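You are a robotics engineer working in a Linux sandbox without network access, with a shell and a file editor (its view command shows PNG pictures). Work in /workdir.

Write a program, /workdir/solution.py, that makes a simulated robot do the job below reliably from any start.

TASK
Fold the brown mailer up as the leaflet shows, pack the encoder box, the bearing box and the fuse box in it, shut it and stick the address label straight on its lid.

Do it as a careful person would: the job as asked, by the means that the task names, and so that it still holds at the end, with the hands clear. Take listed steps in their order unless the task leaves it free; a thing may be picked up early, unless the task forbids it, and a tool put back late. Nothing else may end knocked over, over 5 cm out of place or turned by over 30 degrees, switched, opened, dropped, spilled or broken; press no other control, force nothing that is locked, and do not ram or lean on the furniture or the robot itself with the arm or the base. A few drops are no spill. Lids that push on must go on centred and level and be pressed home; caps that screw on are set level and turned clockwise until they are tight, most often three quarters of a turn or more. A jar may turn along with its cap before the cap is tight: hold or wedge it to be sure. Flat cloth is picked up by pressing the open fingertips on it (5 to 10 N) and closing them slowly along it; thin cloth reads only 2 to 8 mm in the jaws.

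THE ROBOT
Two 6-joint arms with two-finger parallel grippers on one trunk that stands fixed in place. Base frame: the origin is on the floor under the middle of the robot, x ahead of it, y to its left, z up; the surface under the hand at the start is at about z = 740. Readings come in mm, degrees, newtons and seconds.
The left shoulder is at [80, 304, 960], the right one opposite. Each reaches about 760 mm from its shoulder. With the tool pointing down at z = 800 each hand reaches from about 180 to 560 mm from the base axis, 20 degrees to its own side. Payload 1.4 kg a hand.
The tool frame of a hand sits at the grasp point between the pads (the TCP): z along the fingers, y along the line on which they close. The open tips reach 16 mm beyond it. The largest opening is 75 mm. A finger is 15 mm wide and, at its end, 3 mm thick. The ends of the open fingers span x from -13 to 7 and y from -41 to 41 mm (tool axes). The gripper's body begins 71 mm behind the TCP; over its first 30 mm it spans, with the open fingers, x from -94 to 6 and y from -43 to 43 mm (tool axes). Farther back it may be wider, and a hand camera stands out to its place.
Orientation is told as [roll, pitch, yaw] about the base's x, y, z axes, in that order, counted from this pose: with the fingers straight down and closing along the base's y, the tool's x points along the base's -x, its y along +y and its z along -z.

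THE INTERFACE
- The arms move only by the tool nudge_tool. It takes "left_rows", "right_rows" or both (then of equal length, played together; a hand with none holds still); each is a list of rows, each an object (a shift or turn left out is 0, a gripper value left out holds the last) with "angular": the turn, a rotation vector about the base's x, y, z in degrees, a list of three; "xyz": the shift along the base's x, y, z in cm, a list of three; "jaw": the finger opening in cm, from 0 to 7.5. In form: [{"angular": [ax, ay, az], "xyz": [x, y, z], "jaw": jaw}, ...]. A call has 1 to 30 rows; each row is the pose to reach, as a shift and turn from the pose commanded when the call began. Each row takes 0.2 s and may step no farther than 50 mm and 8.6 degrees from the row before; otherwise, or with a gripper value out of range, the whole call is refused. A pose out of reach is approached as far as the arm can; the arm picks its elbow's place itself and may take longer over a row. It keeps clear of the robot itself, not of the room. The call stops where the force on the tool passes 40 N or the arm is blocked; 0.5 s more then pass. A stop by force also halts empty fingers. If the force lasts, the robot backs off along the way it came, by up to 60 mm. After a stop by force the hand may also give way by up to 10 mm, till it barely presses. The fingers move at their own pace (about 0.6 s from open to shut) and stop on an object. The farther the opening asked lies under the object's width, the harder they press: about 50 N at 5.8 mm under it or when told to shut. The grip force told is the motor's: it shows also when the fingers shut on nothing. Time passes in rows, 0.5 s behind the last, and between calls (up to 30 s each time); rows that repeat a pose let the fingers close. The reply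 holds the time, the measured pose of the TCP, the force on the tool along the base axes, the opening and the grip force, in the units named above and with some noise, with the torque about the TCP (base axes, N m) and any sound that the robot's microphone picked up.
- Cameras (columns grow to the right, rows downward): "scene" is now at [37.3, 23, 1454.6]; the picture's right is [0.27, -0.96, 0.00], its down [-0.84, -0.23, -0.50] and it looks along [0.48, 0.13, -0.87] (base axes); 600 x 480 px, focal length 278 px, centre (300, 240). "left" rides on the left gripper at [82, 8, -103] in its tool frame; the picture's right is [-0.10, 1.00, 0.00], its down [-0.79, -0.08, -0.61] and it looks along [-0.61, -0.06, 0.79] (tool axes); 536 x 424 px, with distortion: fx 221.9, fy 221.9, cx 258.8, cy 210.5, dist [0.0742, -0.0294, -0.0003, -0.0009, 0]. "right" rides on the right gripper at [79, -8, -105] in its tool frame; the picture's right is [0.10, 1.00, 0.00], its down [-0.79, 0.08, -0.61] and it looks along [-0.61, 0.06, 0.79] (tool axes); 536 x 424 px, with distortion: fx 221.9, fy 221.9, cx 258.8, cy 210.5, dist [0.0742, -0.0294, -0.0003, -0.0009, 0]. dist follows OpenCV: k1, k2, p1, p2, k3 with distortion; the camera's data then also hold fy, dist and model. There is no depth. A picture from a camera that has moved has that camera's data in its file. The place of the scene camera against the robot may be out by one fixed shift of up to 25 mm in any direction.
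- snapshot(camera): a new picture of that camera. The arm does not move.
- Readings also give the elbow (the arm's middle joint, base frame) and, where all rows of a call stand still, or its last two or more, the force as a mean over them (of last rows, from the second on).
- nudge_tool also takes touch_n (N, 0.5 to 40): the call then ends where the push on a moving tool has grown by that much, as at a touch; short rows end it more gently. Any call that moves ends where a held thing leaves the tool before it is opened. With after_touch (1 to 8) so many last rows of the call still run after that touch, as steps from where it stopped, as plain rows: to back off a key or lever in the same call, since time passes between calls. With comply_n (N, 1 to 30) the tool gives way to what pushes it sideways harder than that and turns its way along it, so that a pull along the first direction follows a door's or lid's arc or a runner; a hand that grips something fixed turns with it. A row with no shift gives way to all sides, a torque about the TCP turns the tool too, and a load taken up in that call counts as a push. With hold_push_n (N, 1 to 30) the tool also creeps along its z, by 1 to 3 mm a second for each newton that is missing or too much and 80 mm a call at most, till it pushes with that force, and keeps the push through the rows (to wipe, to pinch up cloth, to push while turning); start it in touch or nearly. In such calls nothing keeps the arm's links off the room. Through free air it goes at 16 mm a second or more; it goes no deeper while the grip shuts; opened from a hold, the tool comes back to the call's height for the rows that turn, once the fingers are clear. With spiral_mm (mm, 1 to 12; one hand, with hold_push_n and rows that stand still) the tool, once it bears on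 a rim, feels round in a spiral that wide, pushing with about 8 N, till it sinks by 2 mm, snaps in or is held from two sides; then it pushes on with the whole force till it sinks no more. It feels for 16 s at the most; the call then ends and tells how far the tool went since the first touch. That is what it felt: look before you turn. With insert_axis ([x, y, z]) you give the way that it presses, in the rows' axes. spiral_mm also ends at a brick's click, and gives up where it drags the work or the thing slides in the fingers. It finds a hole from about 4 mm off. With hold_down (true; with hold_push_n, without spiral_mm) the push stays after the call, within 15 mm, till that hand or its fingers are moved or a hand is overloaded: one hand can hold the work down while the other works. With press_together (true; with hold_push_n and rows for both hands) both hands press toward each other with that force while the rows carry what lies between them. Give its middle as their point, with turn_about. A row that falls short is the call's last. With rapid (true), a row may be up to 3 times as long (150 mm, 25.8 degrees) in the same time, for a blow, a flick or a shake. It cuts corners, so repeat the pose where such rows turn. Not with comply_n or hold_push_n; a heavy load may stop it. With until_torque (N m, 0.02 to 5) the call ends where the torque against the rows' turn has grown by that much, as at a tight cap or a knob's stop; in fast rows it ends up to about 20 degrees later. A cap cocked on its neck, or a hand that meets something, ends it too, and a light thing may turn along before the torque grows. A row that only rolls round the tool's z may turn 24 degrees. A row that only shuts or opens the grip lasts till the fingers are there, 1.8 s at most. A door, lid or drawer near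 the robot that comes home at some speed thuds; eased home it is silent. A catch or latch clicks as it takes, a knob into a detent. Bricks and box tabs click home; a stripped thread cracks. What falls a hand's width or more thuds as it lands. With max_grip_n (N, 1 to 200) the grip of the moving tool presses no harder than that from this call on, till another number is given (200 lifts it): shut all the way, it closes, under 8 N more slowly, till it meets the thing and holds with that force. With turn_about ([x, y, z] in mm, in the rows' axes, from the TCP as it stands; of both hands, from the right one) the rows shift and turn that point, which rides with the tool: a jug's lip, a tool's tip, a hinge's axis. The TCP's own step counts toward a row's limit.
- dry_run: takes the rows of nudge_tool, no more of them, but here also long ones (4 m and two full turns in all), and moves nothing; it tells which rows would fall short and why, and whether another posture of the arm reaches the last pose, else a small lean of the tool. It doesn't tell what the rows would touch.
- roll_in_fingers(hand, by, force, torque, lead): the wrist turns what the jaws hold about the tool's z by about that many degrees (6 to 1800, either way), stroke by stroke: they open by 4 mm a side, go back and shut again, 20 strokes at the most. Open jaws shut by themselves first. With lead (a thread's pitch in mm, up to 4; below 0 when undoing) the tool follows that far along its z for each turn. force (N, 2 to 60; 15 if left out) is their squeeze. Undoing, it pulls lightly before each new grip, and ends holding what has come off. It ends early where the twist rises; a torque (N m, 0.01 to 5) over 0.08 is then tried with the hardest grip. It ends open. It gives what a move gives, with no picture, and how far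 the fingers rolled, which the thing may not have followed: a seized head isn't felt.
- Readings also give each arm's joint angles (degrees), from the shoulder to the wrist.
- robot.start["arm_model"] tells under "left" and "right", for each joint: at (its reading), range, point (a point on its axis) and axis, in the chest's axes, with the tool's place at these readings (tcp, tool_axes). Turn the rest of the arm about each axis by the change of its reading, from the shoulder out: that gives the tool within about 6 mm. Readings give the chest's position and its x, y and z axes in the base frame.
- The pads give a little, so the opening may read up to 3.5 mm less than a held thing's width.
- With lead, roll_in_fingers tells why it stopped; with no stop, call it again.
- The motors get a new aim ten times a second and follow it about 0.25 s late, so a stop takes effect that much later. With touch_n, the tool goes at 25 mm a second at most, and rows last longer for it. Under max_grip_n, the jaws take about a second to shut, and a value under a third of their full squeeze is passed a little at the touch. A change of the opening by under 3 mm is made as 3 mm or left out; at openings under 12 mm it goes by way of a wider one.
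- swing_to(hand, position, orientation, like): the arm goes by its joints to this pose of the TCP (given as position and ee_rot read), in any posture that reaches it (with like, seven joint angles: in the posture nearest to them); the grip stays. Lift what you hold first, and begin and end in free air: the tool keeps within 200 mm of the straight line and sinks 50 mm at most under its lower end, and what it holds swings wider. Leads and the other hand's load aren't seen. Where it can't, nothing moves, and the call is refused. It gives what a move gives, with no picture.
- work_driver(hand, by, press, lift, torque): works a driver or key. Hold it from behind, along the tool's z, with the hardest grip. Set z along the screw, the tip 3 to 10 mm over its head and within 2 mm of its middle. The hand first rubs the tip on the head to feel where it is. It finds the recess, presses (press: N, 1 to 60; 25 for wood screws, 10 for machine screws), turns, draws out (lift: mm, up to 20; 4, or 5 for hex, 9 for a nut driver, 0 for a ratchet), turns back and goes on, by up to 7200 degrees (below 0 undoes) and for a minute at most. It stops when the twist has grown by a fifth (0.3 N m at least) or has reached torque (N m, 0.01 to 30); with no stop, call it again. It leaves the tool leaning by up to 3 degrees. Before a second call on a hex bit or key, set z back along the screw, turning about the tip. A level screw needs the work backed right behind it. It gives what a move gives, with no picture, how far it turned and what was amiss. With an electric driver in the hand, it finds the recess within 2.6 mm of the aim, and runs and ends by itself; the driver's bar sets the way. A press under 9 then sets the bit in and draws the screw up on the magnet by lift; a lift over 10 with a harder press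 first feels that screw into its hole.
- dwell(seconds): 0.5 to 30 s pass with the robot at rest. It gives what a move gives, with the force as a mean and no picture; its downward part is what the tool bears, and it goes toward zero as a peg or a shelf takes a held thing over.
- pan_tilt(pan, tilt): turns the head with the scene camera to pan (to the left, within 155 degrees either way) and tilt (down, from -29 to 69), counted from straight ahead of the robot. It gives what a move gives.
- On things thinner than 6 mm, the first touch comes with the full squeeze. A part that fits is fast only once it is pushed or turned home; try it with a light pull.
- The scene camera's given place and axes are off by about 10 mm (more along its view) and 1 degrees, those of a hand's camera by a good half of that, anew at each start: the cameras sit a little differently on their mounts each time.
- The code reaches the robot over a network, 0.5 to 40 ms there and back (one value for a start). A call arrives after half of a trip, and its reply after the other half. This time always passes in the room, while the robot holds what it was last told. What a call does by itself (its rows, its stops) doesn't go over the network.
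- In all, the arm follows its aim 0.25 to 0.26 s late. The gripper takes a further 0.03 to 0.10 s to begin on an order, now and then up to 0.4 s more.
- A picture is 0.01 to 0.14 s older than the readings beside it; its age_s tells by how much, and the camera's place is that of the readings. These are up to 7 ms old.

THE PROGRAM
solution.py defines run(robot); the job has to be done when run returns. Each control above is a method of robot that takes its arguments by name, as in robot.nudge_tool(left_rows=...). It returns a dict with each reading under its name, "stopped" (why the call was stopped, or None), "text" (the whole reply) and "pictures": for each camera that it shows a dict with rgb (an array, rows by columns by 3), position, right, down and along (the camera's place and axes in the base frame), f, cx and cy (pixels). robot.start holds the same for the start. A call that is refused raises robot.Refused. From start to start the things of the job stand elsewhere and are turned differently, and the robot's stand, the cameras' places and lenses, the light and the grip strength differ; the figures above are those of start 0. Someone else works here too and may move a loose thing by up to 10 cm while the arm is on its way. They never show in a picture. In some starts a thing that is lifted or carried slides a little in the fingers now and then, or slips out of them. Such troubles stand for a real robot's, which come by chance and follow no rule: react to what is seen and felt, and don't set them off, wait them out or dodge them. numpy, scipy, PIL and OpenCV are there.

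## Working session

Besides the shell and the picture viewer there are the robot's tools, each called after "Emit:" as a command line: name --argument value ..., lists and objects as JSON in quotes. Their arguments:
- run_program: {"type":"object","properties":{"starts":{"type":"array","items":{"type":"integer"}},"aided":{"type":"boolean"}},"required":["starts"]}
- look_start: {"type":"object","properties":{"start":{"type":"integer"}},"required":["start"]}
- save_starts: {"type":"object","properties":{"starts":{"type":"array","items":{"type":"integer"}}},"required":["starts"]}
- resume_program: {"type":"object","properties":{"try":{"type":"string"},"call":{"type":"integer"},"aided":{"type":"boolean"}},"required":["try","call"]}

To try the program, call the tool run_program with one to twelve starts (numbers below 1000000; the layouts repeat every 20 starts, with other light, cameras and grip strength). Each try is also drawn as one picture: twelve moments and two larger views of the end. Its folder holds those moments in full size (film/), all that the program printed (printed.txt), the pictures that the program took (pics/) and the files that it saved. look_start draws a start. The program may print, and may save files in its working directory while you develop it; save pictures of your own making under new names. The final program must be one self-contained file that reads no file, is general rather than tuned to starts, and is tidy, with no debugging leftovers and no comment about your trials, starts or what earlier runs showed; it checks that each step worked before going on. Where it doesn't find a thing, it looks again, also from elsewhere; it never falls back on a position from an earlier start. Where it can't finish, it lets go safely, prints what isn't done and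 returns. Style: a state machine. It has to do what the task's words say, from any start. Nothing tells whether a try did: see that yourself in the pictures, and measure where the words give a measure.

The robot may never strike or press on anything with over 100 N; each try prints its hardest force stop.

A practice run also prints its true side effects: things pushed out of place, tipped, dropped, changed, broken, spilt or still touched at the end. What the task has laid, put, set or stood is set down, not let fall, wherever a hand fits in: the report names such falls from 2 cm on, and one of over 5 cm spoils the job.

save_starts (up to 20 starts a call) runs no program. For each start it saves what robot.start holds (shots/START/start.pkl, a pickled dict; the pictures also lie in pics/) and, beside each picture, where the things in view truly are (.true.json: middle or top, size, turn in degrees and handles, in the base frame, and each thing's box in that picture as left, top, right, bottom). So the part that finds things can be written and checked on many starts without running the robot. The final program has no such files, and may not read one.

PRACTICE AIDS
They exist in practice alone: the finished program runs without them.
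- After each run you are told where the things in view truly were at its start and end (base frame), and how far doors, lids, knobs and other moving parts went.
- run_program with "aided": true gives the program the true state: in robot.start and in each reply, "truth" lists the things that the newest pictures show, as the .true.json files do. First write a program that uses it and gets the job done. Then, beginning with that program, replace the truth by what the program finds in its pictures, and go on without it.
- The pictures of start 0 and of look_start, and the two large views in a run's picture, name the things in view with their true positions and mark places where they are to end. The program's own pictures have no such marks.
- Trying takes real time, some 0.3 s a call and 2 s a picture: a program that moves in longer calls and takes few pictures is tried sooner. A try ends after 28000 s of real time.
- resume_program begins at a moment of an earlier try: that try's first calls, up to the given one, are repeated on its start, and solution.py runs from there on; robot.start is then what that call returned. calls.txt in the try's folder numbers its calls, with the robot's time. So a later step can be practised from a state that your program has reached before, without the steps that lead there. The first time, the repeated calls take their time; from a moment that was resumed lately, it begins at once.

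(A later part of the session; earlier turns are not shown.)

```bash
cd /workdir; sed -n 330,590p src/f_work.py
```

```text
    rig.play({left: [on(1, a, 3) for a in np.linspace(mailer["wall", 1], 78, 5)] + [on(1, 85, push) for push in (3, 5, 7, 8.5, 10)]}, 2)
    rig.play({left: [on(1, 90, 1), on(1, 90)]}, 1)
    let_go(rig, right, 30)
    rig.reach(right, on(-1, mailer["wall", -1] - 10, radius=95).pose, 0)
    rig.go(right, on(-1, mailer["wall", -1] - 5).pose, mm=12)
    rig.play({right: [on(-1, a, 2) for a in np.linspace(mailer["wall", -1], 78, 6)]}, 1)
    rig.play({arm: [on(e, angle, push) for push in (3, 5, 7, 8.5, 10)] for arm, e, angle in ((left, 1, 90), (right, -1, 85))}, 2)
    rig.play({arm: [on(e, 90, gap=gap) for gap in (0, 12, 30, 50)] for arm, e in ((left, 1), (right, -1))})


def front_grip(s, lean=18.0, aside=30.0):
    """The tool's pose, in the mailer's frame, with the fingers on either side of the upright front wall near one end."""
    R = tool_axes([-s * sind(lean), 0, -cosd(lean)], s * X)
    return Pose([s * aside, -HALF_DEPTH, 50] - R @ TIP, R)


def fold_wing(rig, mailer, s):
    """Folds a wing of the upright lid right over, so that it springs back no farther than square."""
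    arm = rig.right if s > 0 else rig.left

    def behind(angle, give, radius, back, out, gap, push):
        frame = mailer.bent({"lid": mailer["lid"] + give, ("wing", s): angle}).frame(("wing", s))
        return touch(frame, (s * (WING_HINGE + radius), LID_HINGE + 48), leaning(mailer, back, s * out, -s * X), gap=gap, push=push)

    over = [(0, 0, 48, 6, 40, 20, 0), (0, 0, 48, 6, 40, 0, 0), (25, 8, 49, 4, 42, 0, 1.8), (65, 5, 49, 0, 44, 0, 1.8),
            (105, -2, 48, -8, 47, 0, 1.3), (145, -6, 45, -21, 50, 0, 1.2), (176, -14, 42, -28, 50, 0, 1.7)]
    back = [(140, -4, 46, -15, 49, 0, 0), (80, 0, 48, 0, 45, 8, 0)]
    start = behind(*over[0]).pose
    take_wall(rig, rig.other(arm), mailer.pose * front_grip(-s), 2)
    rig.reach(arm, start.shifted(-30 * start.R[:, 2]), 0)
    rig.go(arm, start, mm=15)
    rig.play({arm: [behind(*row) for row in blend(over, 4)]}, 6)
    rig.play({arm: [behind(*row) for row in blend(over[-1:] + back, 4)]})
    rig.go(arm, arm.goal.shifted(-35 * arm.goal.R[:, 2]))
    leave_wall(rig, rig.other(arm))


def open_lid(rig, mailer, most=-80):
    """Hooks the tuck flap from the side and bends the lid back."""
    def hook(angle, gap=0.0, push=0.0):
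        frame = mailer.bent({"lid": angle, "tuck": mailer["tuck"] + max(angle - mailer["lid"], -25) / 5}).frame("tuck")
        R = leaning(mailer, np.interp(angle, (-60, 0), (0, -12)), np.interp(angle, (-60, 0), (-25, -44)))
        return touch(frame, (-55, TUCK_HINGE + 32), R, 1, gap, push)

    start = hook(mailer["lid"], 20).pose
    take_wall(rig, rig.right, mailer.pose * front_grip(1), 2)
    rig.reach(rig.left, start.shifted(-50 * start.R[:, 2]), 0)
    rig.play({rig.left: line(rig.left.goal, start, mm=15) + [hook(a, push=1) for a in np.linspace(mailer["lid"], most, 14)]}, 1)
    rig.play({rig.left: [hook(a) for a in np.linspace(most, -30, 6)]})
    rig.go(rig.left, rig.left.goal.shifted(40 * Z))
    leave_wall(rig, rig.right)


def bend_tuck(rig, mailer, lid=-108, most=122):
    """Takes the tuck flap by its edge and leads it down behind the box, which bends both its crease and the lid's."""
    def on(lid, tuck, width, beyond=0.0):
        frame = mailer.bent({"lid": lid, "tuck": tuck}).frame("tuck")
        R = frame.R @ tool_axes([sind(35), -cosd(35), 0], -X)
        return Step(Pose(frame([-35, TUCK_HINGE + 40, -CARD / 2]) - R @ (TIP + Z * beyond), R), width)

    start = mailer["lid"], mailer["tuck"]
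    take_wall(rig, rig.right, mailer.pose * front_grip(1, 30, 38), 2)
    rig.reach(rig.left, on(*start, 50, 45).pose, 50)
    rig.play({rig.left: line(rig.left.goal, on(*start, 50).pose, mm=15) + [on(*start, 14)] * 2})
    rig.play({rig.left: [on(*start, 0)]}, 2, max_grip_n=20)
    rig.play({rig.left: [on(*row, 0) for row in blend([start, (lid, most)], 14)]}, 1)
    rig.wait(10)
    rest = 0.6 * (lid + 15), 0.6 * (most - 15)
    rig.play({rig.left: [on(*row, 0) for row in blend([(lid, most), rest], 8)]})
    rig.play({rig.left: [on(*rest, 40)] * 2 + line(on(*rest, 40).pose, on(*rest, 40, 45).pose, mm=20)}, max_grip_n=200)
    leave_wall(rig, rig.right)


def ease_wing(rig, mailer, s, to=91):
    """Pushes a wing that stands too far in back out; from that side it hardly springs."""
    def on(angle, gap=0.0, push=0.0):
        frame = mailer.bent({("wing", s): angle}).frame(("wing", s))
        return touch(frame, (s * (WING_HINGE + 48), LID_HINGE + 50), leaning(mailer, -10, 15 * s), 1, gap, push)

    arm, angle = rig.left, mailer["wing", s]
    rig.reach(arm, on(angle, 15).pose.shifted(40 * Z), 0)
    rig.go(arm, on(angle, 15).pose, mm=15)
    rig.play({arm: [on(angle, 5)] + [on(a, push=0.6) for a in np.linspace(angle, to, 4)]}, 2)
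    rig.play({arm: [on(angle, 8)] + line(on(angle, 8).pose, on(angle, 8).pose.shifted(40 * Z))})


def shut(rig, mailer):
    """Closes the lid with the fingers astride it and the tuck flap, which they keep bent till it is behind the front wall."""
    bench = Bench(rig, mailer, (0, HALF_DEPTH), Y, -X, 28)
    ridge = lambda lid: np.array([0, WALL]) + (TUCK_HINGE - LID_HINGE) * ray(90 + lid)
    on_lid = lambda lid: ridge(lid) - 36 * ray(90 + lid) + CARD / 2 * ray(lid)

    def astride(lid, tuck, push=0.0, alone=1, gap=0.0):
        on_tuck = ridge(lid) + 40 * ray(90 + lid + tuck) + (CARD / 2 + gap) * ray(lid + tuck)
        span = on_tuck - on_lid(lid)
        lean = min(np.degrees(np.arctan2(span[1], span[0])), np.interp(lid, (-60, -10), (20, 36)))
        width = min(np.linalg.norm(span) + 25 * alone, 70)
        return bench.step(on_tuck, lean, width, INNER, width, push * ray(180 + lid + tuck * alone))

    def atop(lid, push, lean, width):
        return bench.step(on_lid(lid), lean, width, OUTER, width, push * ray(180 + lid))

    start = mailer["lid"], mailer["tuck"], 0, 1
    rig.reach(bench.arm, astride(*start, 20).pose, astride(*start).jaw)
    bench.play([astride(*start, 20), astride(*start, 10)])
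    over = [start, (-35, 74, 1.5, 1), (-20, 90, 2.5, 1), (-12, 108, 3, 1), (-8, 120, 3.5, 1), (-4, 124, 0.3, 0),
            (15, 124, 0, 0), (36, 124, 0, 0), (48, 124, 0.3, 0), (60, 122, 0.5, 0)]
    for keys in zip(over, over[1:]):
        bench.play([astride(*row) for row in blend(keys, 4)])
    home = [(60, 0.5, -26, 42), (63, 2, -20, 50), (67, 2.5, -10, 62), (74, 2.5, 0, 74), (84, 3, 0, 74), (90, 4, 0, 74)]
    for keys in zip(home, home[1:]):
        bench.play([atop(*row) for row in blend(keys, 3)])
    bench.play([atop(90, 8, 0, 74)], 2)
    bench.rise(60)


# ------------------------------------------------- the boxes and the label

STACK = np.array([0.0, 3, 0])                   # where the boxes go in the mailer
LID_TOP, LABEL_AT = WALL - 1, (20.0, -2.0)


def box_grip(lean, height):
    """The tool's pose, in a box's frame, across its width with the hand's top leaning toward the camera's side."""
    R = tool_axes([sind(lean), 0, -cosd(lean)], -X)
    return Pose(Z * height - R @ TIP, R)


def take_box(rig, box, pose):
    arm, width = rig.left, box.size[1]
    rig.go(arm, pose.shifted(24 * Z), settle=1, mm=10, jaw=75)
    rig.go(arm, pose, settle=1, mm=4)
    rig.play({arm: [Step(pose, width + 6)] * 2})
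    rig.play({arm: [Step(pose, 0)]}, 3, max_grip_n=15)
    rig.expect(arm, width - 6, width + 3)
    arm.load = pose.inv()(box.pose(np.mgrid[-1:1:5j, -1:1:3j, 0:2:2j].reshape(3, -1).T * box.size / 2))
    rig.go(arm, pose.shifted(40 * Z), mm=15)


def pull_box(rig, box):
    """Slides a box that no grip reaches a little way toward the middle of the left hand's range."""
    arm, way = rig.left, unit([440 - box.place[0], 280 - box.place[1], 0])
    heading = np.degrees(np.arctan2(*(box.pose.p - arm.link.root)[1::-1]))
    poses = [Pose(box.pose([along, 0, box.size[2]]), facing(heading + aside, tilt)) * Pose(-TIP)
             for along in (-15, 0, 15) for aside in (-40, 0, 40) for tilt in (-25, 0, 25, 40)]
    pose = max(poses, key=arm.spare)
    press(rig, arm, pose(TIP), pose.R, 5)
    rig.play({arm: line(arm.goal, arm.goal.shifted(55 * way), mm=10, push=3 * way - 5 * Z)}, 1)
    let_go(rig, arm)


def topple_box(rig, box):
    """Lays a box that stands on its side flat again by a push high on the face that bears its sticker."""
    arm = rig.left
    heading = np.degrees(np.arctan2(*(box.pose.p - arm.link.root)[1::-1]))
    at = lambda off, R: Pose(box.pose([0, off, 0.8 * box.size[2]]), R) * Pose(-TIP)
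    R = max((facing(heading + aside, tilt) for aside in (-40, 0, 40) for tilt in (0, 12, -12, 25)),
            key=lambda R: min(arm.spare(at(40, R)), arm.spare(at(-20, R)), 6))
    rig.reach(arm, at(40, R).shifted(35 * Z), 0)
    rig.play({arm: line(arm.goal, at(40, R), mm=12) + line(at(40, R), at(-20, R), mm=5)}, 1)
    let_go(rig, arm, 50)


def leave_box(rig, pose, width, room, height):
    """Lowers the box that the left hand holds to a pose, opens by so much room and rises."""
    arm = rig.left
    rig.expect(arm, width - 6, width + 3)
    rig.play({arm: line(arm.goal, pose.shifted(Z * 20), mm=15) + line(pose.shifted(Z * 20), pose, mm=5)}, 2)
    rig.expect_at(arm, pose, 16)
    arm.load = np.zeros((0, 3))
    rig.play({arm: [Step(pose, min(width + room, 75))] * 2 + line(pose, pose.shifted(Z * height), mm=12)}, max_grip_n=200)


def pack(rig, mailer, grip, width, level):
    """Takes the held box over the left wall and sets it on the stack; at the floor the walls keep the hand a little short."""
    pose = mailer.pose * Pose(STACK + Z * (level - 1 if level else 8)) * grip
    above = mailer.pose * Pose(STACK + Z * 100) * grip
    beside = above.shifted(mailer.pose.R @ [-190, -20, 5])
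    rig.reach(rig.left, beside.shifted(-65 * Z))
    rig.play({rig.left: line(rig.left.goal, beside, mm=30) + line(beside, above, mm=30)}, 1)
    leave_box(rig, pose, width, 5, above.p[2] - pose.p[2])
    rig.go(rig.left, beside)


def label_grip(tilt, camera_side):
    """The tool's pose, in the label's frame, with the fingers on either face of its free end."""
    R = tool_axes([0, sind(tilt), -cosd(tilt)], camera_side * X)
    return Pose([0, -21, 1] - R @ TIP, R)


def feel_level(rig, arm, point, R):
    """The height at which the closed fingers meet a level face near a point."""
    pose = Pose(point - R @ TIP, R)
    rig.reach(arm, pose.shifted(40 * Z), 0)
    rig.go(arm, pose.shifted(16 * Z), settle=1, mm=8)
    lag = lambda: arm.pose.p[2] - arm.goal.p[2]
    free = lag()
    while lag() < free + 5:
        if arm.goal.p[2] < pose.p[2] - 24:
            raise Trouble("the fingers feel nothing")
        rig.go(arm, arm.goal.shifted(-4 * Z), settle=1)
    level = arm.pose(TIP)[2] - np.abs(R[2, :2]) @ [8, 3]
    let_go(rig, arm)
    return level


def held_label(camera_side):
    """Where the label should be, in the axes of the tool that holds it; its weight bends it a little."""
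    R = label_grip(48, camera_side).R.T @ turn(-X * 45)
    return Pose(TIP + R @ [0, 21, 0], R)


def take_label(rig, label, camera_side):
    arm, pose = rig.right, label.pose * label_grip(40, camera_side)
    rig.reach(arm, pose.shifted(-40 * pose.R[:, 2]), 44)
    rig.go(arm, pose, mm=10, settle=1)
    rig.play({arm: [Step(pose, width) for width in (24, 12, 0)]}, 3)
    arm.load = held_label(camera_side)(Block(LABEL, (0, 0, 0), 0).corners)
    rig.go(arm, pose.shifted(label.pose.R @ [0, -20, 60]), mm=8, settle=1)


def over_lid(mailer, camera_side, v=-4, up=65, width=0.0):
    """The tool's pose with the lower finger's end over the label's place on the lid."""
    R = mailer.pose.R @ label_grip(48, camera_side).R
    tips = [LABEL_AT[0], LABEL_AT[1] + v + cosd(48) * width / 2, LID_TOP + up + sind(48) * width / 2]
    return Pose(mailer.pose(tips) - R @ TIP, R)


def lay_label(rig, mailer, camera_side, mend=Pose()):
    """Sets the label's far end on the lid and lays it down; the left hand holds it there while the right one slips off.

    The mending pose, in the tool's axes, makes up for how the label really sits in the fingers."""
    arm, at = rig.right, lambda *where: over_lid(mailer, camera_side, *where) * mend
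    rig.reach(arm, at(), settle=1)
    for angle in (45, 40, 34, 26, 16, 6):
        rig.go(arm, at(36 - 57 * cosd(angle), 57 * sind(angle)), settle=1, mm=4)
    arm.load = np.zeros((0, 3))
    press(rig, rig.left, mailer.pose([LABEL_AT[0], LABEL_AT[1] + 17, LID_TOP]), leaning(mailer, 18, -25), 5)
    rig.play({arm: [Step(at(-21, 6, width), width) for width in (5, 10, 14)]}, 2)
    rig.go(arm, at(-66, 6, 14), mm=4)
    rig.go(arm, arm.goal.shifted(Z * 40))
    let_go(rig, rig.left)


def smooth_label(rig, mailer, middle=LABEL_AT):
    """Presses the label on, spot by spot."""
    R = leaning(mailer, 25, -10)
    spots = [(0, 0), (0, -22), (-17, -25), (17, -25), (17, 0), (-17, 0), (-17, 25), (0, 25), (17, 25)]
    poses = [Pose(mailer.pose([*np.add(middle, spot), LID_TOP + 3]) - R @ TIP, R) for spot in spots]
    rig.reach(rig.left, poses[0].shifted(30 * Z), 0)
    for pose in poses:
        at = lambda up, push=0.0: Step(pose.shifted(Z * up), push=-Z * push)
        rig.play({rig.left: [at(14), at(14), at(8), at(3), at(-1)]})
        rig.play({rig.left: [at(-1, 1.5), at(-1, 3), at(-1, 4.5), at(-1, 4.5), at(-1, 2), at(3), at(14)]})
    rig.go(rig.left, poses[-1].shifted(40 * Z))
```

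```bash
cd /workdir; cat src/b_motion.py
```

```text
# -------------------------------------------------------------------- motion

PLAY = np.array([0.42, 0.6, 0.95, 1.27, 1.03, 0.82])     # degrees by which friction holds each joint back
PLAY_PER_LOAD = np.array([0.0, 0.1, 0.0, 0.0, 0.0, 0.0])
DROOP = np.array([0.0, -0.25, -0.08, 0.0, 0.0, 0.0])
STIFFNESS = np.array([80.0, 80, 80, 10, 10, 10])         # N m per radian
BACKLASH = np.array([0.18, 0.01, 0.0, 0.02, 0.06, 0.03])
FLEX = 0.07                                              # the links' give, as a share of the motors'
SAG = np.array([0.0, 0.06, 0.03, 0.35, 0.5, 0.1])        # degrees per N m of the arm's own weight
MASSES = np.array([1.5, 1.0, 0.45, 0.4, 0.75])
MOST_STRAIN = 80.0                                       # mm by which a command may lie beyond what the hand touches
ROW_MM, ROW_DEG, ROW_JOINT_DEG, MAX_ROWS = 48.0, 8.3, 12.0, 30

# What calibration finds for each arm: joint offsets, the shift and turn of its root, those of its camera.
USUAL_ERRORS = np.r_[np.zeros(10), -0.93, np.zeros(7)]
ERROR_SPREAD = np.r_[1, 0.4, 0.4, 4, 2, 4, 15, 8, 8, 0.25, 0.25, 0.25, 5, 5, 5, 0.5, 0.5, 0.5]


class Trouble(Exception):
    """Something went wrong that looking again and trying anew may mend."""


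class OutOfReach(Trouble):
    """The robot would not go as far as it was told."""


class Step:
    """One row of a hand's path: true pose, opening (mm) and the force (N) to press with."""

    def __init__(self, pose, jaw=None, push=None):
        self.pose, self.jaw, self.push = pose, jaw, np.zeros(3) if push is None else push


class Arm:
    def __init__(self, side, reading):
        self.side = side
        self.link = Linkage(side)
        self.errors = USUAL_ERRORS.copy()
        self.read(reading)
        self.command = self.link.forward(self.q)
        self.mount = self.command.inv() * View(reading["pictures"][side]).pose
        self.white = np.ones(3)
        self.load = np.zeros((0, 3))        # points on what the hand carries, in its tool's axes
        self.heading, self.stopped = np.zeros(6), False
        self.goal = self.pose
        self.jaw = self.width

    def read(self, reading):
        get = lambda name: reading[f"{self.side}_{name}"]
        self.q = self.link.inverse(Pose(get("position"), from_rpy(get("ee_rot"))))
        self.force = np.array(get("ft_force"))
        self.width = get("grip_width")
        self.squeeze = get("gripper_force")

    def weight(self, q):
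        """The torque (N m) of the arm's own weight at each joint."""
        pose, points, axes = self.link.chain(q)
        centres = np.vstack([(points[1:5] + points[2:]) / 2, pose([-35, 0, -95])])
        torques = np.cross((centres - points[:, None]) / 1000, -9.81 * Z) @ axes[..., None]
        return np.triu(torques[..., 0], -1) @ MASSES

    def root(self, errors):
        R = turn(errors[9:12])
        return Pose(self.link.root + errors[6:9] - R @ self.link.root, R)

    def tool(self, joints, errors):
        return self.root(errors) * self.link.forward(joints + errors[:6])

    def camera(self, joints, errors):
        return self.tool(joints, errors) * self.mount.nudged(errors[12:])

    @property
    def joints(self):
        """The joint readings with what the gears and links give way."""
        lead = self.link.inverse(self.command) - self.q
        return self.q + SAG * self.weight(self.q) - BACKLASH * np.clip(lead / PLAY, -1, 1) - FLEX * lead

    @property
    def pose(self):
        return self.tool(self.joints, self.errors)

    def joints_for(self, pose):
        q = self.link.inverse(self.root(self.errors).inv() * pose) - self.errors[:6]
        return q - SAG * self.weight(q)

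    def margin(self, pose):
        """Degrees left to the nearest joint limit, for a pose or a stack of poses; below zero it is out of reach."""
        root = self.root(self.errors).inv()
        q = self.link.inverse(Pose(root(pose.p), root.R @ pose.R)) - self.errors[:6]
        return np.minimum(q - JOINT_MIN, JOINT_MAX - q).min(-1)

    def spare(self, pose):
        """Like the margin, with every five millimetres between the hand and the trunk counted as a degree."""
        return min(self.margin(pose), trunk_gap(self.link.forward(self.joints_for(pose))(BULK)) / 5)

    def solids(self):
        """The hand and the forearm as convex clouds of points."""
        pose, spine = self.pose, self.link.spine(self.q)
        cube = np.array([(x, y, z) for x in (-1, 1) for y in (-1, 1) for z in (-1, 1)]) * 42
        links = [np.vstack([a + cube, b + cube]) for a, b in zip(spine, spine[1:])]
        return [pose(part) for part in hand_parts(round(self.width))] + links

    def rows_between(self, a, b):
        """How many rows it takes from one command to another, for the tool's step and the joints' pace."""
        gap, swing = b.minus(a), np.abs(self.link.inverse(b) - self.link.inverse(a)).max()
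        return int(max(np.linalg.norm(gap[:3]) / ROW_MM, np.linalg.norm(gap[3:]) / ROW_DEG, min(swing / ROW_JOINT_DEG, 6))) + 1

    def caught_up(self):
        return self.stopped or (np.abs(self.link.inverse(self.command) - DROOP - self.q) < 1.6 * PLAY + 0.5).all()

    def commands(self, steps):
        """Poses to command so that the joints, held back by friction, follow the steps.

        A push is lessened where its command would lie in the trunk, which the robot would refuse."""
        q, poses = self.q.copy(), []
        for step in steps:
            wanted = self.joints_for(step.pose)
            moving = np.abs(wanted - q) > 0.2
            self.heading = np.where(moving, np.sign(wanted - q), 0.7 * self.heading)
            q = np.where(moving, wanted, q)
            J = self.link.jacobian(wanted)
            torque = J.T @ step.push
            torque /= max(1, 1000 * np.linalg.norm(J @ (torque / STIFFNESS)) / MOST_STRAIN)
            play = PLAY + PLAY_PER_LOAD * np.abs(torque - self.weight(wanted))
            aim = wanted + DROOP + self.heading * (BACKLASH + (1 + FLEX) * play)
            strain = (1 + FLEX) * np.degrees(torque / STIFFNESS)
            for share in (1, 0.85, 0.7, 0.55, 0.4):
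                pose = self.link.forward(np.clip(aim + share * strain, JOINT_MIN + 0.5, JOINT_MAX - 0.5))
                if not step.push.any() or trunk_gap(pose(BULK)) > 10:
                    break
            poses.append(pose)
        return poses


def line(start, end, mm=40.0, deg=7.0, jaw=None, push=None):
    """Steps along a straight line."""
    d = end.minus(start)
    n = int(max(1, np.ceil(np.linalg.norm(d[:3]) / mm), np.ceil(np.linalg.norm(d[3:]) / deg)))
    return [Step(start.nudged(d * (i + 1) / n), jaw, push) for i in range(n)]


class Route:
    """The shortest way for a hand between two poses that keeps off the obstacles, by way of some trial poses.

    What is carried from one low pose to another stays low where it can, and goes round other things."""

    MARGIN = 20.0

    def __init__(self, arm, start, end, width, end_width, obstacles, table):
        self.arm, self.obstacles, self.table = arm, obstacles, table
        self.low = len(arm.load) > 0 and max(start.p[2], end.p[2]) < TABLE + 80
        self.ends = [(pose, w, min(self.gap(pose, w), self.MARGIN)) for pose, w in ((start, width), (end, end_width))]
        nodes = [start, end] + [pose for pose in self.trials(start, end) if self.gap(pose, max(width, end_width)) > 5]
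        places, axes = np.array([n.p for n in nodes]), np.array([n.R for n in nodes])
        angles = np.degrees(np.arccos(np.clip((np.einsum("aij,bij->ab", axes, axes) - 1) / 2, -1, 1)))
        cost = np.hypot(np.linalg.norm((places - places[:, None]) * [1, 1, 1 + 5 * self.low], axis=-1), 4 * angles) + 30
        known = set()
        while True:
            before, path = dijkstra(cost, indices=0, return_predecessors=True)[1], [1]
            while path[0]:
                path.insert(0, before[path[0]])
            fresh = set(zip(path, path[1:])) - known
            if not fresh or len(known) > 400:
                break
            for a, b in fresh:
                cost[a, b] += self.penalty(nodes[a], nodes[b], end_width if a else max(width, end_width * (b == 1)))
            known |= fresh
        self.poses = [nodes[i] for i in path]

    def trials(self, start, end):
        chance = np.random.default_rng(0)
        poses = [pose.shifted(way * far) for pose in (start, end) for way in (Z, -pose.R[:, 2]) for far in (45, 100, 170)]
        link = self.arm.link
        first, last = (np.clip(link.inverse(pose), JOINT_MIN, JOINT_MAX) for pose in (start, end))
        for i, share in enumerate(chance.uniform(size=60 + 24 * self.low)):
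            pose = Pose(start.toward(end, share).p + chance.normal(0, 90, 3), link.forward(first + share * (last - first)).R)
            pose.p[2] = chance.uniform(830, 1030) if i < 60 else max(start.p[2], end.p[2])
            poses.append(pose.nudged(np.r_[0, 0, 0, chance.normal(0, 10, 3) * (i < 60)]))
        return poses

    def gap(self, pose, width):
        """The least room around the hand, its load and the forearm; a joint near its limit counts as little room."""
        points, radii = self.obstacles[:, :3], self.obstacles[:, 3]
        spine = self.arm.link.spine(self.arm.link.inverse(pose))[1:]
        gaps = [segment_gap(a, b, points) - 36 for a, b in zip(spine, spine[1:])] + [hand_gap(pose, width, points)]
        hand = pose(np.vstack(hand_parts(round(width)) + [self.arm.load]))
        if len(self.arm.load):
            gaps.append(cdist(pose(self.arm.load), points).min(0))
        if self.low and pose.p[2] < TABLE + 80:
            hand = np.vstack([hand, pose(self.arm.load) * [1, 1, 0] + Z * (TABLE + CARD + self.MARGIN)])
        return min((np.min(gaps, 0) - radii).min(), hand[:, 2].min() - TABLE - CARD, self.table.clearance(hand).min(),
                   trunk_gap(pose(BULK)) + self.MARGIN - 8, 5 * self.arm.margin(pose) + self.MARGIN)

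    def penalty(self, a, b, width):
        for step in line(a, b, 20, 8)[::-1]:
            wanted = min([self.MARGIN] + [room + 0.2 * np.linalg.norm(step.pose.p - pose.p) for pose, _, room in self.ends])
            lack = wanted - 2 - self.gap(step.pose, width)
            if lack > 0:
                return 2000 + 100 * max(lack, *(wanted - self.gap(s.pose, width) for s in line(a, b, 45, 15)))
        return 0


class Rig:
    """Both arms, moved by true poses."""

    def __init__(self, robot):
        self.robot = robot
        self.arms = {side: Arm(side, robot.start) for side in SIDES}
        self.left, self.right = self.arms["left"], self.arms["right"]
        self.reply = robot.start
        self.mailer, self.table, self.clicks, self.attempt = None, None, 0, 0
        self.white, self.head = np.ones(3), None        # the scene camera's colour of the table, and its true pose

    def take(self, reply):
        self.reply = reply
        self.clicks += "heard: click" in reply["text"]
        for arm in self.arms.values():
            arm.read(reply)

    def play(self, paths, settle=0, **options):
        """Runs {arm: steps} together, the shorter path waiting at its end, then rests for some rows."""
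        count = max(len(steps) for steps in paths.values()) + settle
        tracks = {}
        for arm, steps in paths.items():
            aims = list(zip(arm.commands(steps), (step.jaw for step in steps)))
            tracks[arm] = [(arm.command, None)] + aims + aims[-1:] * (count - len(steps))
            arm.goal = steps[-1].pose
        rows = []
        for i in range(count):
            parts = max(arm.rows_between(track[i][0], track[i + 1][0]) for arm, track in tracks.items())
            for k in range(1, parts + 1):
                rows.append({arm: (track[i][0].toward(track[i + 1][0], k / parts), track[i + 1][1])
                             for arm, track in tracks.items()})
        while rows:
            done = self.send(rows[:MAX_ROWS], options)
            if not done:
                stop = self.reply["stopped"]
                raise Trouble(f"a move was cut short ({stop})") if stop else OutOfReach("a move fell short")
            rows = self.bridge(rows[done:])

    def bridge(self, rows):
        """The rows, led in from where the hands are commanded now."""
        if not rows:
            return rows
        parts = max(arm.rows_between(arm.command, pose) for arm, (pose, _) in rows[0].items())
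        return [{arm: (arm.command.toward(pose, k / parts), None) for arm, (pose, _) in rows[0].items()}
                for k in range(1, parts)] + rows

    def send(self, rows, options):
        """One call; returns how many rows are done, or 0 if it was stopped by anything but a giving grip."""
        arguments = dict(options)
        for arm in rows[0]:
            sent = arguments[f"{arm.side}_rows"] = []
            for row in rows:
                pose, jaw = row[arm]
                d = pose.minus(arm.command)
                sent.append({"xyz": (d[:3] / 10).tolist(), "angular": d[3:].tolist()})
                if jaw is not None:
                    sent[-1]["jaw"] = jaw / 10
                    arm.jaw = jaw
        self.take(self.robot.nudge_tool(**arguments))
        stop = self.reply["stopped"] or ""
        whole = not stop and "short" not in self.reply["text"]
        gave = re.search(r"row (\d+).*left the tool", stop)
        for arm in self.arms.values() if stop else rows[0]:
            arm.command = rows[-1][arm][0] if whole else arm.link.forward(arm.q)
            arm.stopped |= not whole
            if not whole and not gave:
                arm.goal = arm.pose
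        return len(rows) if whole else max(int(gave.group(1)) - 1, 1) if gave else 0

    def resync(self, arm):
        """After a stop the robot sets its own command: finds it again by rocking the joints in free air."""
        middle, misses = arm.link.inverse(arm.command), []
        for sway in (-2.5, 2.5):
            aim = middle + sway * np.array([0.5, -0.8, 1, -1, 1, 1])
            halfway = arm.command.toward(arm.link.forward(aim), 0.5)
            self.send([{arm: (pose, None)} for pose in [halfway] + [arm.link.forward(aim)] * 3], {})
            misses.append(arm.q + DROOP - aim)
        arm.command = arm.link.forward(aim + np.mean(misses, 0))
        arm.goal, arm.stopped = arm.pose, False

    def go(self, arm, pose, settle=0, **how):
        self.play({arm: line(arm.goal, pose, **how)}, settle)

    def wait(self, seconds):
        self.take(self.robot.dwell(seconds=seconds))

    def expect(self, arm, least, most):
        """Checks by their opening that the fingers hold what they should."""
        if not least <= arm.width <= most:
            raise Trouble(f"the {arm.side} hand holds {arm.width:.0f} mm instead of {least:.0f} to {most:.0f}")

    def expect_at(self, arm, pose, within):
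        if (off := np.linalg.norm(arm.pose.p - pose.p)) > within:
            raise Trouble(f"the {arm.side} hand is held up {off:.0f} mm from where it should be")

    def other(self, arm):
        return self.left if arm is self.right else self.right

    def obstacles(self, arm):
        """Points that a hand must keep off, each with a radius."""
        other = self.other(arm)
        spine = other.link.spine(other.q)
        links = np.vstack([np.linspace(a, b, 6) for a, b in zip(spine, spine[1:])])
        clouds = [(self.mailer.skin(), CARD / 2), (other.pose(hand_cloud(round(other.width))), 8), (links, 50)]
        return np.vstack([np.c_[cloud, np.full(len(cloud), radius)] for cloud, radius in clouds])

    def reach(self, arm, pose, jaw=None, settle=0):
        """Through free air to a pose."""
        width = arm.width if jaw is None else jaw
        ways = Route(arm, arm.goal, pose, arm.width, width, self.obstacles(arm), self.table).poses
        steps = line(*ways[:2]) if len(ways) > 2 else []
        for a, b in list(zip(ways, ways[1:]))[len(ways) > 2:]:
            steps += [Step(a, jaw)] + line(a, b, jaw=jaw)
        self.play({arm: steps}, settle)

    def look(self, arm):
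        """A picture from a hand's camera, placed by the calibration, with the arms masked out."""
        for _ in range(3):
            if not arm.caught_up():
                self.wait(0.6)
        view = View(self.robot.snapshot(camera=arm.side)["pictures"][arm.side], arm.white)
        view.pose, view.joints = arm.camera(arm.joints, arm.errors), arm.joints
        for solid in arm.solids()[:3] + self.other(arm).solids():
            view.hide(solid, 5)
        view.note_table(self.table)
        return view

    def overview(self):
        """A picture from the scene camera, with the arms masked out."""
        view = View(self.robot.snapshot(camera="scene")["pictures"]["scene"], self.white)
        if self.head:
            view.pose, view.doubt = self.head, np.repeat([3, 0.25], 3)
            view.note_table(self.table)
        for solid in self.left.solids() + self.right.solids():
            view.hide(solid, 3 if self.head else 10)
        return view
```

```bash
cd /workdir; cat src/h_plan.py; cat t41.py
```

```text
# ------------------------------------------------------ where to look from

SIGHT = unit([-0.3, 0, 0.95])       # in tool axes, the middle of what a hand's camera sees beyond the fingers
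TILTS = np.mgrid[-40:41:8, -40:41:8, -30:31:30].reshape(3, -1).T
HAND = np.vstack(hand_parts(60))


def vantage(rig, arm, target, axes, distance):
    """The free pose nearest to the given tool axes and distance from which a hand's camera sees a point."""
    tries = [(tilt, far) for tilt in TILTS for far in (-30, 0, 40, 80, 130, 190)]
    tilts, fars = map(np.array, zip(*tries))
    R = Rotation.from_rotvec(tilts, degrees=True).as_matrix() @ axes
    places = target - R @ SIGHT * (distance + fars[:, None]) - R @ arm.mount.p
    cloud = lambda points: places[:, None] + np.einsum("nij,kj->nki", R, points)
    lack = (np.maximum(5 - arm.margin(Pose(places, R)), 0) + np.maximum(15 - trunk_gap(cloud(BULK)), 0)
            + np.maximum(35 - rig.table.clearance(cloud(HAND)).min(1), 0) + np.maximum(TABLE + 75 - places[:, 2], 0))
    cost = 50 * lack + np.linalg.norm(tilts * [1, 1, 0.5], axis=1) + np.abs(fars) / 4
    obstacles, rooms = rig.obstacles(arm), {}
    for i in np.argsort(cost)[:600]:
        rooms[i] = (hand_gap(Pose(places[i], R[i]), 75, obstacles[:, :3]) - obstacles[:, 3]).min() - 10 * lack[i]
        if rooms[i] + 10 * lack[i] > 35:
            break
    best = max(rooms, key=lambda i: min(rooms[i], 35))
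    return Pose(places[best], R[best])


def parked(arm):
    return Pose([255, -520 * arm.link.sign, 950], facing(35 * arm.link.sign, 0))


# ------------------------------------------------ where to put the mailer

GRID_STEP = np.array([15, 15, 10])
PLACES = np.mgrid[215:591:15, -210:271:15, -180:180:10].astype(float)
PLACES_SHAPE, PLACES = PLACES.shape[1:], PLACES.reshape(3, -1).T
HOPELESS, REGRIP = 8000.0, 300.0        # costs are reckoned in millimetres of way


def yielded(step):
    """Roughly the pose that has to be commanded for a step's push."""
    twist = np.cross(step.pose.R @ WRIST_TO_TCP / 1000, step.push) / STIFFNESS[-1]
    return step.pose.nudged(np.r_[2 * step.push + np.cross(twist, step.pose.R @ WRIST_TO_TCP), np.degrees(twist)])


def thinned(poses, mm, deg):
    kept = []
    for pose in poses:
        if not any(np.linalg.norm(pose.p - k.p) < mm and np.trace(pose.R.T @ k.R) > 1 + 2 * cosd(deg) for k in kept):
            kept.append(pose)
    return kept


class Sketch:
    """Stands in for the rig and only notes the steps that some work takes."""

    class Hand:
        def __init__(self, side):
            self.side, self.steps, self.width = side, [], 0.0

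    def __init__(self, work, mailer):
        self.left, self.right = self.Hand("left"), self.Hand("right")
        self.first, self.clicks, self.attempt = None, 0, 0
        work(self, mailer)

    go, other = Rig.go, Rig.other

    def reach(self, arm, pose, jaw=None, settle=0):
        self.first = self.first or (arm.side, pose, jaw)
        self.play({arm: [Step(pose, jaw)]})

    def play(self, paths, settle=0, **options):
        for arm, steps in paths.items():
            for step in steps:
                arm.width = arm.width if step.jaw is None else step.jaw
                arm.steps.append(step)
            arm.pose = arm.goal = steps[-1].pose

    def wait(self, seconds):
        pass

    def expect(self, arm, *what):
        pass

    expect_at = expect


def placed(places, points):
    """Points of the mailer's frame for each of many places (x, y, yaw)."""
    c, s = cosd(places[:, 2:]), sind(places[:, 2:])
    x, y, z = np.asarray(points, float).T
    return np.stack([places[:, :1] + c * x - s * y, places[:, 1:2] + s * x + c * y, z + 0 * c], -1)


def least(measure, places, points):
    """For each place of the mailer, the least that a measure gives over some points of its frame."""
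    parts = np.array_split(places, 1 + len(places) * len(points) // 100000)
    return np.concatenate([measure(placed(part, points)).min(1) for part in parts])


def apart(places, place, mm, deg):
    """How far places lie from one, counted in so many millimetres and degrees."""
    off = places - place
    return np.hypot(np.linalg.norm(off[..., :2], axis=-1) / mm, wrap(off[..., 2]) / deg)


def at_origin(mailer):
    return Mailer((0, 0, 0), mailer.angles)


def shortfall(value, wanted):
    """Nought where a value is as wanted, one where it is zero, and more below that."""
    return np.maximum(1 - value / wanted, 0) ** 2


def reach_left(arm, poses, places):
    """For each place of the mailer, the degrees that the arm has to spare over some poses in its frame."""
    spare = np.full(len(places), 30.0)
    turns = Rotation.from_euler("z", places[:, 2:], degrees=True).as_matrix()
    for pose in poses:
        live = np.nonzero(spare > 0)[0]
        margin = arm.margin(Pose(placed(places[live], [pose.p])[:, 0], turns[live] @ pose.R))
        spare[live] = np.min([spare[live], margin, 2 + trunk_gap(placed(places[live], pose(BULK))) / 2.5], 0)
    return spare


def shape_cost(table, mailer, places):
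    """How badly the mailer suits each place: by coming near other things, the robot or the table's edge."""
    outline = at_origin(mailer).locate(CORNERS, CORNER_PANEL)
    off_stand = lambda points: np.minimum(np.maximum(points[..., 0] - 150, TABLE + 50 - points[..., 2]), points[..., 0] - 50)
    room = least(lambda points: np.minimum(table.clearance(points), off_stand(points)), places, outline)
    support = least(table.support, places, [outline.mean(0), np.zeros(3)])
    return 1500 * (shortfall(room, 30) + shortfall(support - 30, 45))


def work_cost(rig, work, mailer, places):
    """How badly each place suits some work: for the arms' reach, the hands' room and the table's support."""
    sketch, cost = Sketch(work, at_origin(mailer)), np.zeros(len(places))
    for arm, steps in ((rig.left, sketch.left.steps), (rig.right, sketch.right.steps)):
        if steps:
            spare = reach_left(arm, thinned([yielded(step) for step in steps] + [step.pose for step in steps], 14, 6), places)
            cost += np.where(spare > 0, 1500 * shortfall(spare, 7), HOPELESS)
            live = places[cost < HOPELESS]
            cloud = np.vstack([pose(HAND) for pose in thinned([step.pose for step in steps], 30, 15)])
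            room = least(rig.table.clearance, live, cloud)
            pressed = [step.pose(TIP) for step in steps if step.push[2] < -2 and step.pose(TIP)[2] < TABLE + 10] + [np.zeros(3)]
            support = least(rig.table.support, live, pressed[::3] + pressed[-1:])
            cost[cost < HOPELESS] += 1500 * (shortfall(room, 20) + shortfall(support, 25))
    return cost


# ---------------------------------------------------- getting it there

class Drag:
    """Slides the flat blank under the closed fingers of both hands."""

    SPOTS = np.mgrid[-230:231:20, -110:271:20, 0:1].reshape(3, -1).T.astype(float)
    FORCE = 7.0

    def __init__(self, rig):
        self.rig = rig

    def works(self, places):
        return np.ones(len(places), bool)

    def spots(self, mailer):
        """Points well inside the panels that lie flat, and clear of those that don't."""
        flat = np.nonzero(mailer.axes[:, 2, 2] > cosd(4))[0]
        depth = cv2.distanceTransform(np.isin(PANEL_MAP, flat).astype(np.uint8), cv2.DIST_L2, 5) / 2
        spots = self.SPOTS[depth[tuple(((self.SPOTS[:, 1::-1] + 300) * 2).astype(int).T)] > 15]
        standing = at_origin(mailer).skin()
        standing = standing[standing[:, 2] > TABLE + 40]
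        return spots[cdist(spots[:, :2], standing[:, :2]).min(1, initial=999) > 70] + Z * (TABLE + CARD)

    def tools(self, arm, tips):
        """The tool's poses over some points: with the tips plumb under the wrist if it can reach, or else they dig in."""
        out = (tips - arm.link.root) * [1, 1, 0]
        back = np.interp(np.linalg.norm(out, axis=-1, keepdims=True), (235, 290, 480, 520, 620), (2, 8, 8, 13, 36))
        R = Rotation.from_rotvec((np.cross(unit(out), Z) * back).reshape(-1, 3), degrees=True).as_matrix()
        R = R.reshape(*tips.shape, 3) @ turn(X * 10 * arm.link.sign) @ FINGERS_DOWN
        return Pose(tips - R @ TIP, R)

    def choose(self, mailer, places):
        """For each hand the spot that suits a way best, or None."""
        spots, table, merits = self.spots(mailer), self.rig.table, []
        tracks = placed(places, spots)
        for arm in self.rig.arms.values():
            tools = self.tools(arm, tracks)
            cloud = lambda points: tools.p[..., None, :] + np.einsum("...ij,kj->...ki", tools.R, points)
            spare = [table.support(tracks) / 3 - 4, trunk_gap(cloud(BULK)) / 3, table.clearance(cloud(HAND)).min(-1) / 3 - 2]
            spare += [arm.margin(Pose(tools.p + Z * up, tools.R)) - 2 for up in (-15, 60)]
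            merits.append(np.min(spare, (0, 1)).clip(None, 10))
        dx, dy = np.moveaxis(tracks[:, :, None, :2] - tracks[:, None, :, :2], -1, 0)
        apart = np.maximum(dy - 120, np.minimum(np.abs(dx) - 215, dy + 20)).min(0)
        merit = np.minimum(np.minimum(merits[0][:, None], merits[1]), apart / 8) + np.minimum(apart, 160) / 1000
        pair = np.unravel_index(merit.argmax(), merit.shape)
        if merit[pair] > 1:
            return dict(zip(self.rig.arms.values(), spots[list(pair)]))

    def stroke(self, arm, track):
        """Steps along a piece of track, at the height at which the fingers feel the card."""
        felt = Z * (arm.pose.p[2] - track[0].p[2] - 1)
        return [Step(b.shifted(felt), push=self.FORCE * (0.55 * (b.p - a.p) / (np.linalg.norm(b.p - a.p) + 1) - Z))
                for a, b in zip(track, track[1:])]

    def slide(self, mailer, places):
        """Goes as much of the way as one setting of the fingers allows; returns the place reached, or None."""
        places = places[:1 + np.nonzero(np.abs(places[:, 2] - places[0, 2]) <= 62)[0].max()]
        while not (spots := self.choose(mailer, places)):
            if len(places) <= 2:
                return None
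            places = places[:max(2, len(places) * 3 // 4)]
        rig, down = self.rig, -Z * self.FORCE
        tracks = {arm: [self.tools(arm, tip) for tip in placed(places, [spot])[:, 0]] for arm, spot in spots.items()}
        for arm, track in tracks.items():
            rig.reach(arm, track[0].shifted(35 * Z), 0)
        rig.play({arm: line(arm.goal, track[0].shifted(12 * Z)) + line(track[0].shifted(12 * Z), track[0], mm=6)
                  + [Step(track[0], push=down)] for arm, track in tracks.items()}, 1)
        for first in range(0, len(places) - 1, 5):
            rig.play({arm: self.stroke(arm, track[first:first + 6]) for arm, track in tracks.items()})
        rig.play({arm: [Step(arm.pose, push=down)] * 2 + [Step(arm.pose)] + line(arm.pose, arm.pose.shifted(Z * 60))
                  for arm in tracks})
        return places[-1]


class WallGrip:
    """Slides the mailer by an upright wall."""

    def __init__(self, rig, arm, pose):
        self.rig, self.arm, self.pose, self.entry = rig, arm, pose, pose.shifted(50 * Z)

    def works(self, places):
        pose = self.pose.shifted(Z * (TABLE + CARD))
        good = reach_left(self.arm, [pose.shifted(-10 * Z), self.entry.shifted(Z * (TABLE + CARD))], places) > 5
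        good[good] = least(self.rig.table.clearance, places[good], pose(HAND)) > 15
        return good

    def take(self, mailer):
        take_wall(self.rig, self.arm, mailer.pose * self.pose)

    def leave(self, mailer):
        leave_wall(self.rig, self.arm)

    def slide(self, mailer, places):
        self.take(mailer)
        self.rig.play({self.arm: [Step(Mailer(place).pose * self.pose, push=-2 * Z) for place in places[1:]]}, 1)
        self.rig.expect(self.arm, 0.3, 14)
        self.leave(Mailer(places[-1], mailer.angles))
        return places[-1]


class FrontPinch(WallGrip):
    """Slides the mailer by its leaning front wall, which stands upright meanwhile."""

    def __init__(self, rig, arm, camera_side):
        self.rig, self.arm, self.camera_side = rig, arm, camera_side
        bench, down = self.bench(Mailer((0, 0, 0))), -Z * (TABLE + CARD)
        self.pose, self.entry = bench.hand(ray(90) * 33, 0).shifted(down), bench.hand(ray(50) * 38, 10).shifted(down + 60 * Z)

    def bench(self, mailer):
        bench = Bench(self.rig, mailer, (-30, -HALF_DEPTH), -Y, self.camera_side * X)
        bench.arm = self.arm
        return bench

    def take(self, mailer):
        bench, angle = self.bench(mailer), mailer[FRONT]
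        at = lambda angle, lean, width: bench.step(ray(angle) * 38, lean, jaw=width)
        bench.enter(at(angle, 10, 60), drop=60, jaw=60)
        bench.play([at(*row) for row in blend([(angle, 10, 60), (80, 10, 8), (80, 10, 0)], 4)], 2)
        bench.play([Step(at(a, 90 - a, 0).pose.shifted(-5 * Z), push=-3 * Z) for a in (83, 87, 90)])

    def leave(self, mailer):
        bench = self.bench(mailer)
        rows = blend([(90, 0, 0), (90, 0, 15), (80, 25, 15), (50, 70, 15)], 3)      # the wall's spring sets the mailer back
        bench.play([bench.step(ray(a) * 33 - (short, 0), 0, jaw=width) for a, width, short in rows])
        bench.rise(70)


def grips_for(rig, mailer):
    """The ways in which the hands can move the mailer in its present shape."""
    locked = [s for s in (-1, 1) if mailer.locked(s)]
    both = [(arm, s) for arm in rig.arms.values() for s in (-1, 1)]
    if mailer["lid"] > 70:
        return []
    if len(locked) == 2 and mailer[FRONT] > 70:
        return [WallGrip(rig, arm, front_grip(s)) for arm, s in both]
    if locked:
        return [WallGrip(rig, arm, wall_grip(side, s)) for arm, s in both for side in locked]
    return [FrontPinch(rig, arm, s) for arm, s in both] if mailer[FRONT] > 32 else [Drag(rig)]


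@functools.cache
def neighbours():
    """The pairs of neighbouring PLACES and the way between them."""
    index, pairs = np.arange(len(PLACES), dtype=np.int32).reshape(PLACES_SHAPE), []
    for offset in np.array(list(np.ndindex(3, 3, 3))[:13]) - 1:
        a, b = index.ravel(), np.roll(index, offset, (0, 1, 2)).ravel()
        near = (np.abs(PLACES[a, :2] - PLACES[b, :2]) <= GRID_STEP[:2]).all(1)
        pairs.append((a[near], b[near], np.full(near.sum(), np.linalg.norm(offset * [15, 15, 25]))))
    return [np.concatenate(column) for column in zip(*pairs)]


def way_to(rig, mailer, goal_cost):
    """The cheapest way to a good place: its whole cost, the first grip and the places along which that leads."""
    grips, count, edges = grips_for(rig, mailer), len(PLACES), []
    if not grips:
        return np.inf, None, None
    a, b, length = neighbours()
    risk = shape_cost(rig.table, mailer, PLACES)
    for layer, grip in enumerate(grips, 1):
        good = grip.works(PLACES)
        both, nodes = good[a] & good[b], np.nonzero(good)[0].astype(np.int32)
        edges.append((a[both] + layer * count, b[both] + layer * count, (length * (1 + (risk[a] + risk[b]) / 300))[both]))
        edges.append((nodes, nodes + layer * count, np.full(len(nodes), REGRIP / 2)))
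    rows, columns, weights = map(np.concatenate, zip(*edges))
    start = apart(PLACES, mailer.place, *GRID_STEP[1:]).argmin()
    graph = coo_matrix((weights, (rows, columns)), shape=(count * (len(grips) + 1),) * 2)
    far, before, _ = dijkstra(graph, False, start + count * np.arange(1, len(grips) + 1), True, min_only=True)
    total = far[:count] + goal_cost + risk + REGRIP / 2
    if np.isinf(total.min()):
        return np.inf, None, None
    path = [total.argmin()]
    while before[path[0]] >= 0:
        path.insert(0, before[path[0]])
    held = np.array(path[:[node < count for node in path].index(True)])
    places = np.vstack([mailer.place, PLACES[held[len(held) > 1:] % count]])
    places[:, 2] = np.unwrap(places[:, 2], period=360)
    for _ in range(3):
        places[1:-1] = (places[:-2] + 2 * places[1:-1] + places[2:]) / 4
    return total.min(), grips[held[0] // count - 1], np.vstack([places[0], blend(places, 2)])
from t40 import *
x=np.load('balls.npy')
def gap3(rig,act,m):
    sk=Sk(act,m); L,R=cmd(rig.left,sk.left.steps),cmd(rig.right,sk.right.steps); o=[]
    for a_,b_ in((0,0),(0,1)):
        g=gaps(x,stack('left',[L[id(l)][a_] for l,r in sk.pairs]),stack('right',[R[id(r)][b_] for l,r in sk.pairs])); k=np.unravel_index(g.argmin(),g.shape); o.append((round(g.min()),*map(int,k)))
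    return min(o)
def cases(n,pat='runs/15[689]_start*'):
    for d in sorted(glob.glob(pat)):
        key=lambda f:int(f.split('/')[-1].split('_')[1])
        f0=sorted(glob.glob(d+f'/ck_*_fold{n}.pkl'),key=key)
        if not f0: continue
        seg=open(d+'/log.txt').read().split(f'== fold{n} ',1)[1].split('\n== ')[0]; G=re.findall(r'\[(\d+)\] GLANCE',seg)
        if not G: continue
        fs=[f for f in sorted(glob.glob(d+'/fit_*.pkl'),key=lambda f:int(f.split('_')[-1][:-4])) if int(f.split('_')[-1][:-4])<int(G[0])]
        try: j=undump(f0[0])[0]; t=undump(fs[-1])[-1]
        except Exception: continue
        dd=np.array(re.findall(r'GLANCE \w+ d\[(.*?)\]',seg)[0].split(),float); 
        yield d[5:],j.rig,Mailer(t.place+dd,j.rig.mailer.angles),'other arm' in seg
if __name__=='__main__':
    C=list(cases(7)); wg=S.wall_grip
    pass
    for lean in(-25,-15,15,25):
        def g(s,c):
            R=tool_axes([0,-sind(lean),-cosd(lean)],c*Y); return Pose([s*(HALF_LENGTH-3),0,45]-R@TIP,R)
        S.wall_grip=g; print(lean,[(gap3(rig,FOLDS[7].act,m)[0],gap3(rig,FOLDS[6].act,m.bent({("ear",1,1):0,("ear",1,-1):0,("inner",1):0}))[0],round(work_cost(rig,FOLDS[7].act,m,m.place[None])[0])) for d,rig,m,meet in C[::2]])
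    S.wall_grip=wg
    for n in(8,9,10,11,12): print(n,[(gap3(rig,FOLDS[n].act,m)[0],'MEET'*meet) for d,rig,m,meet in cases(n)])
```

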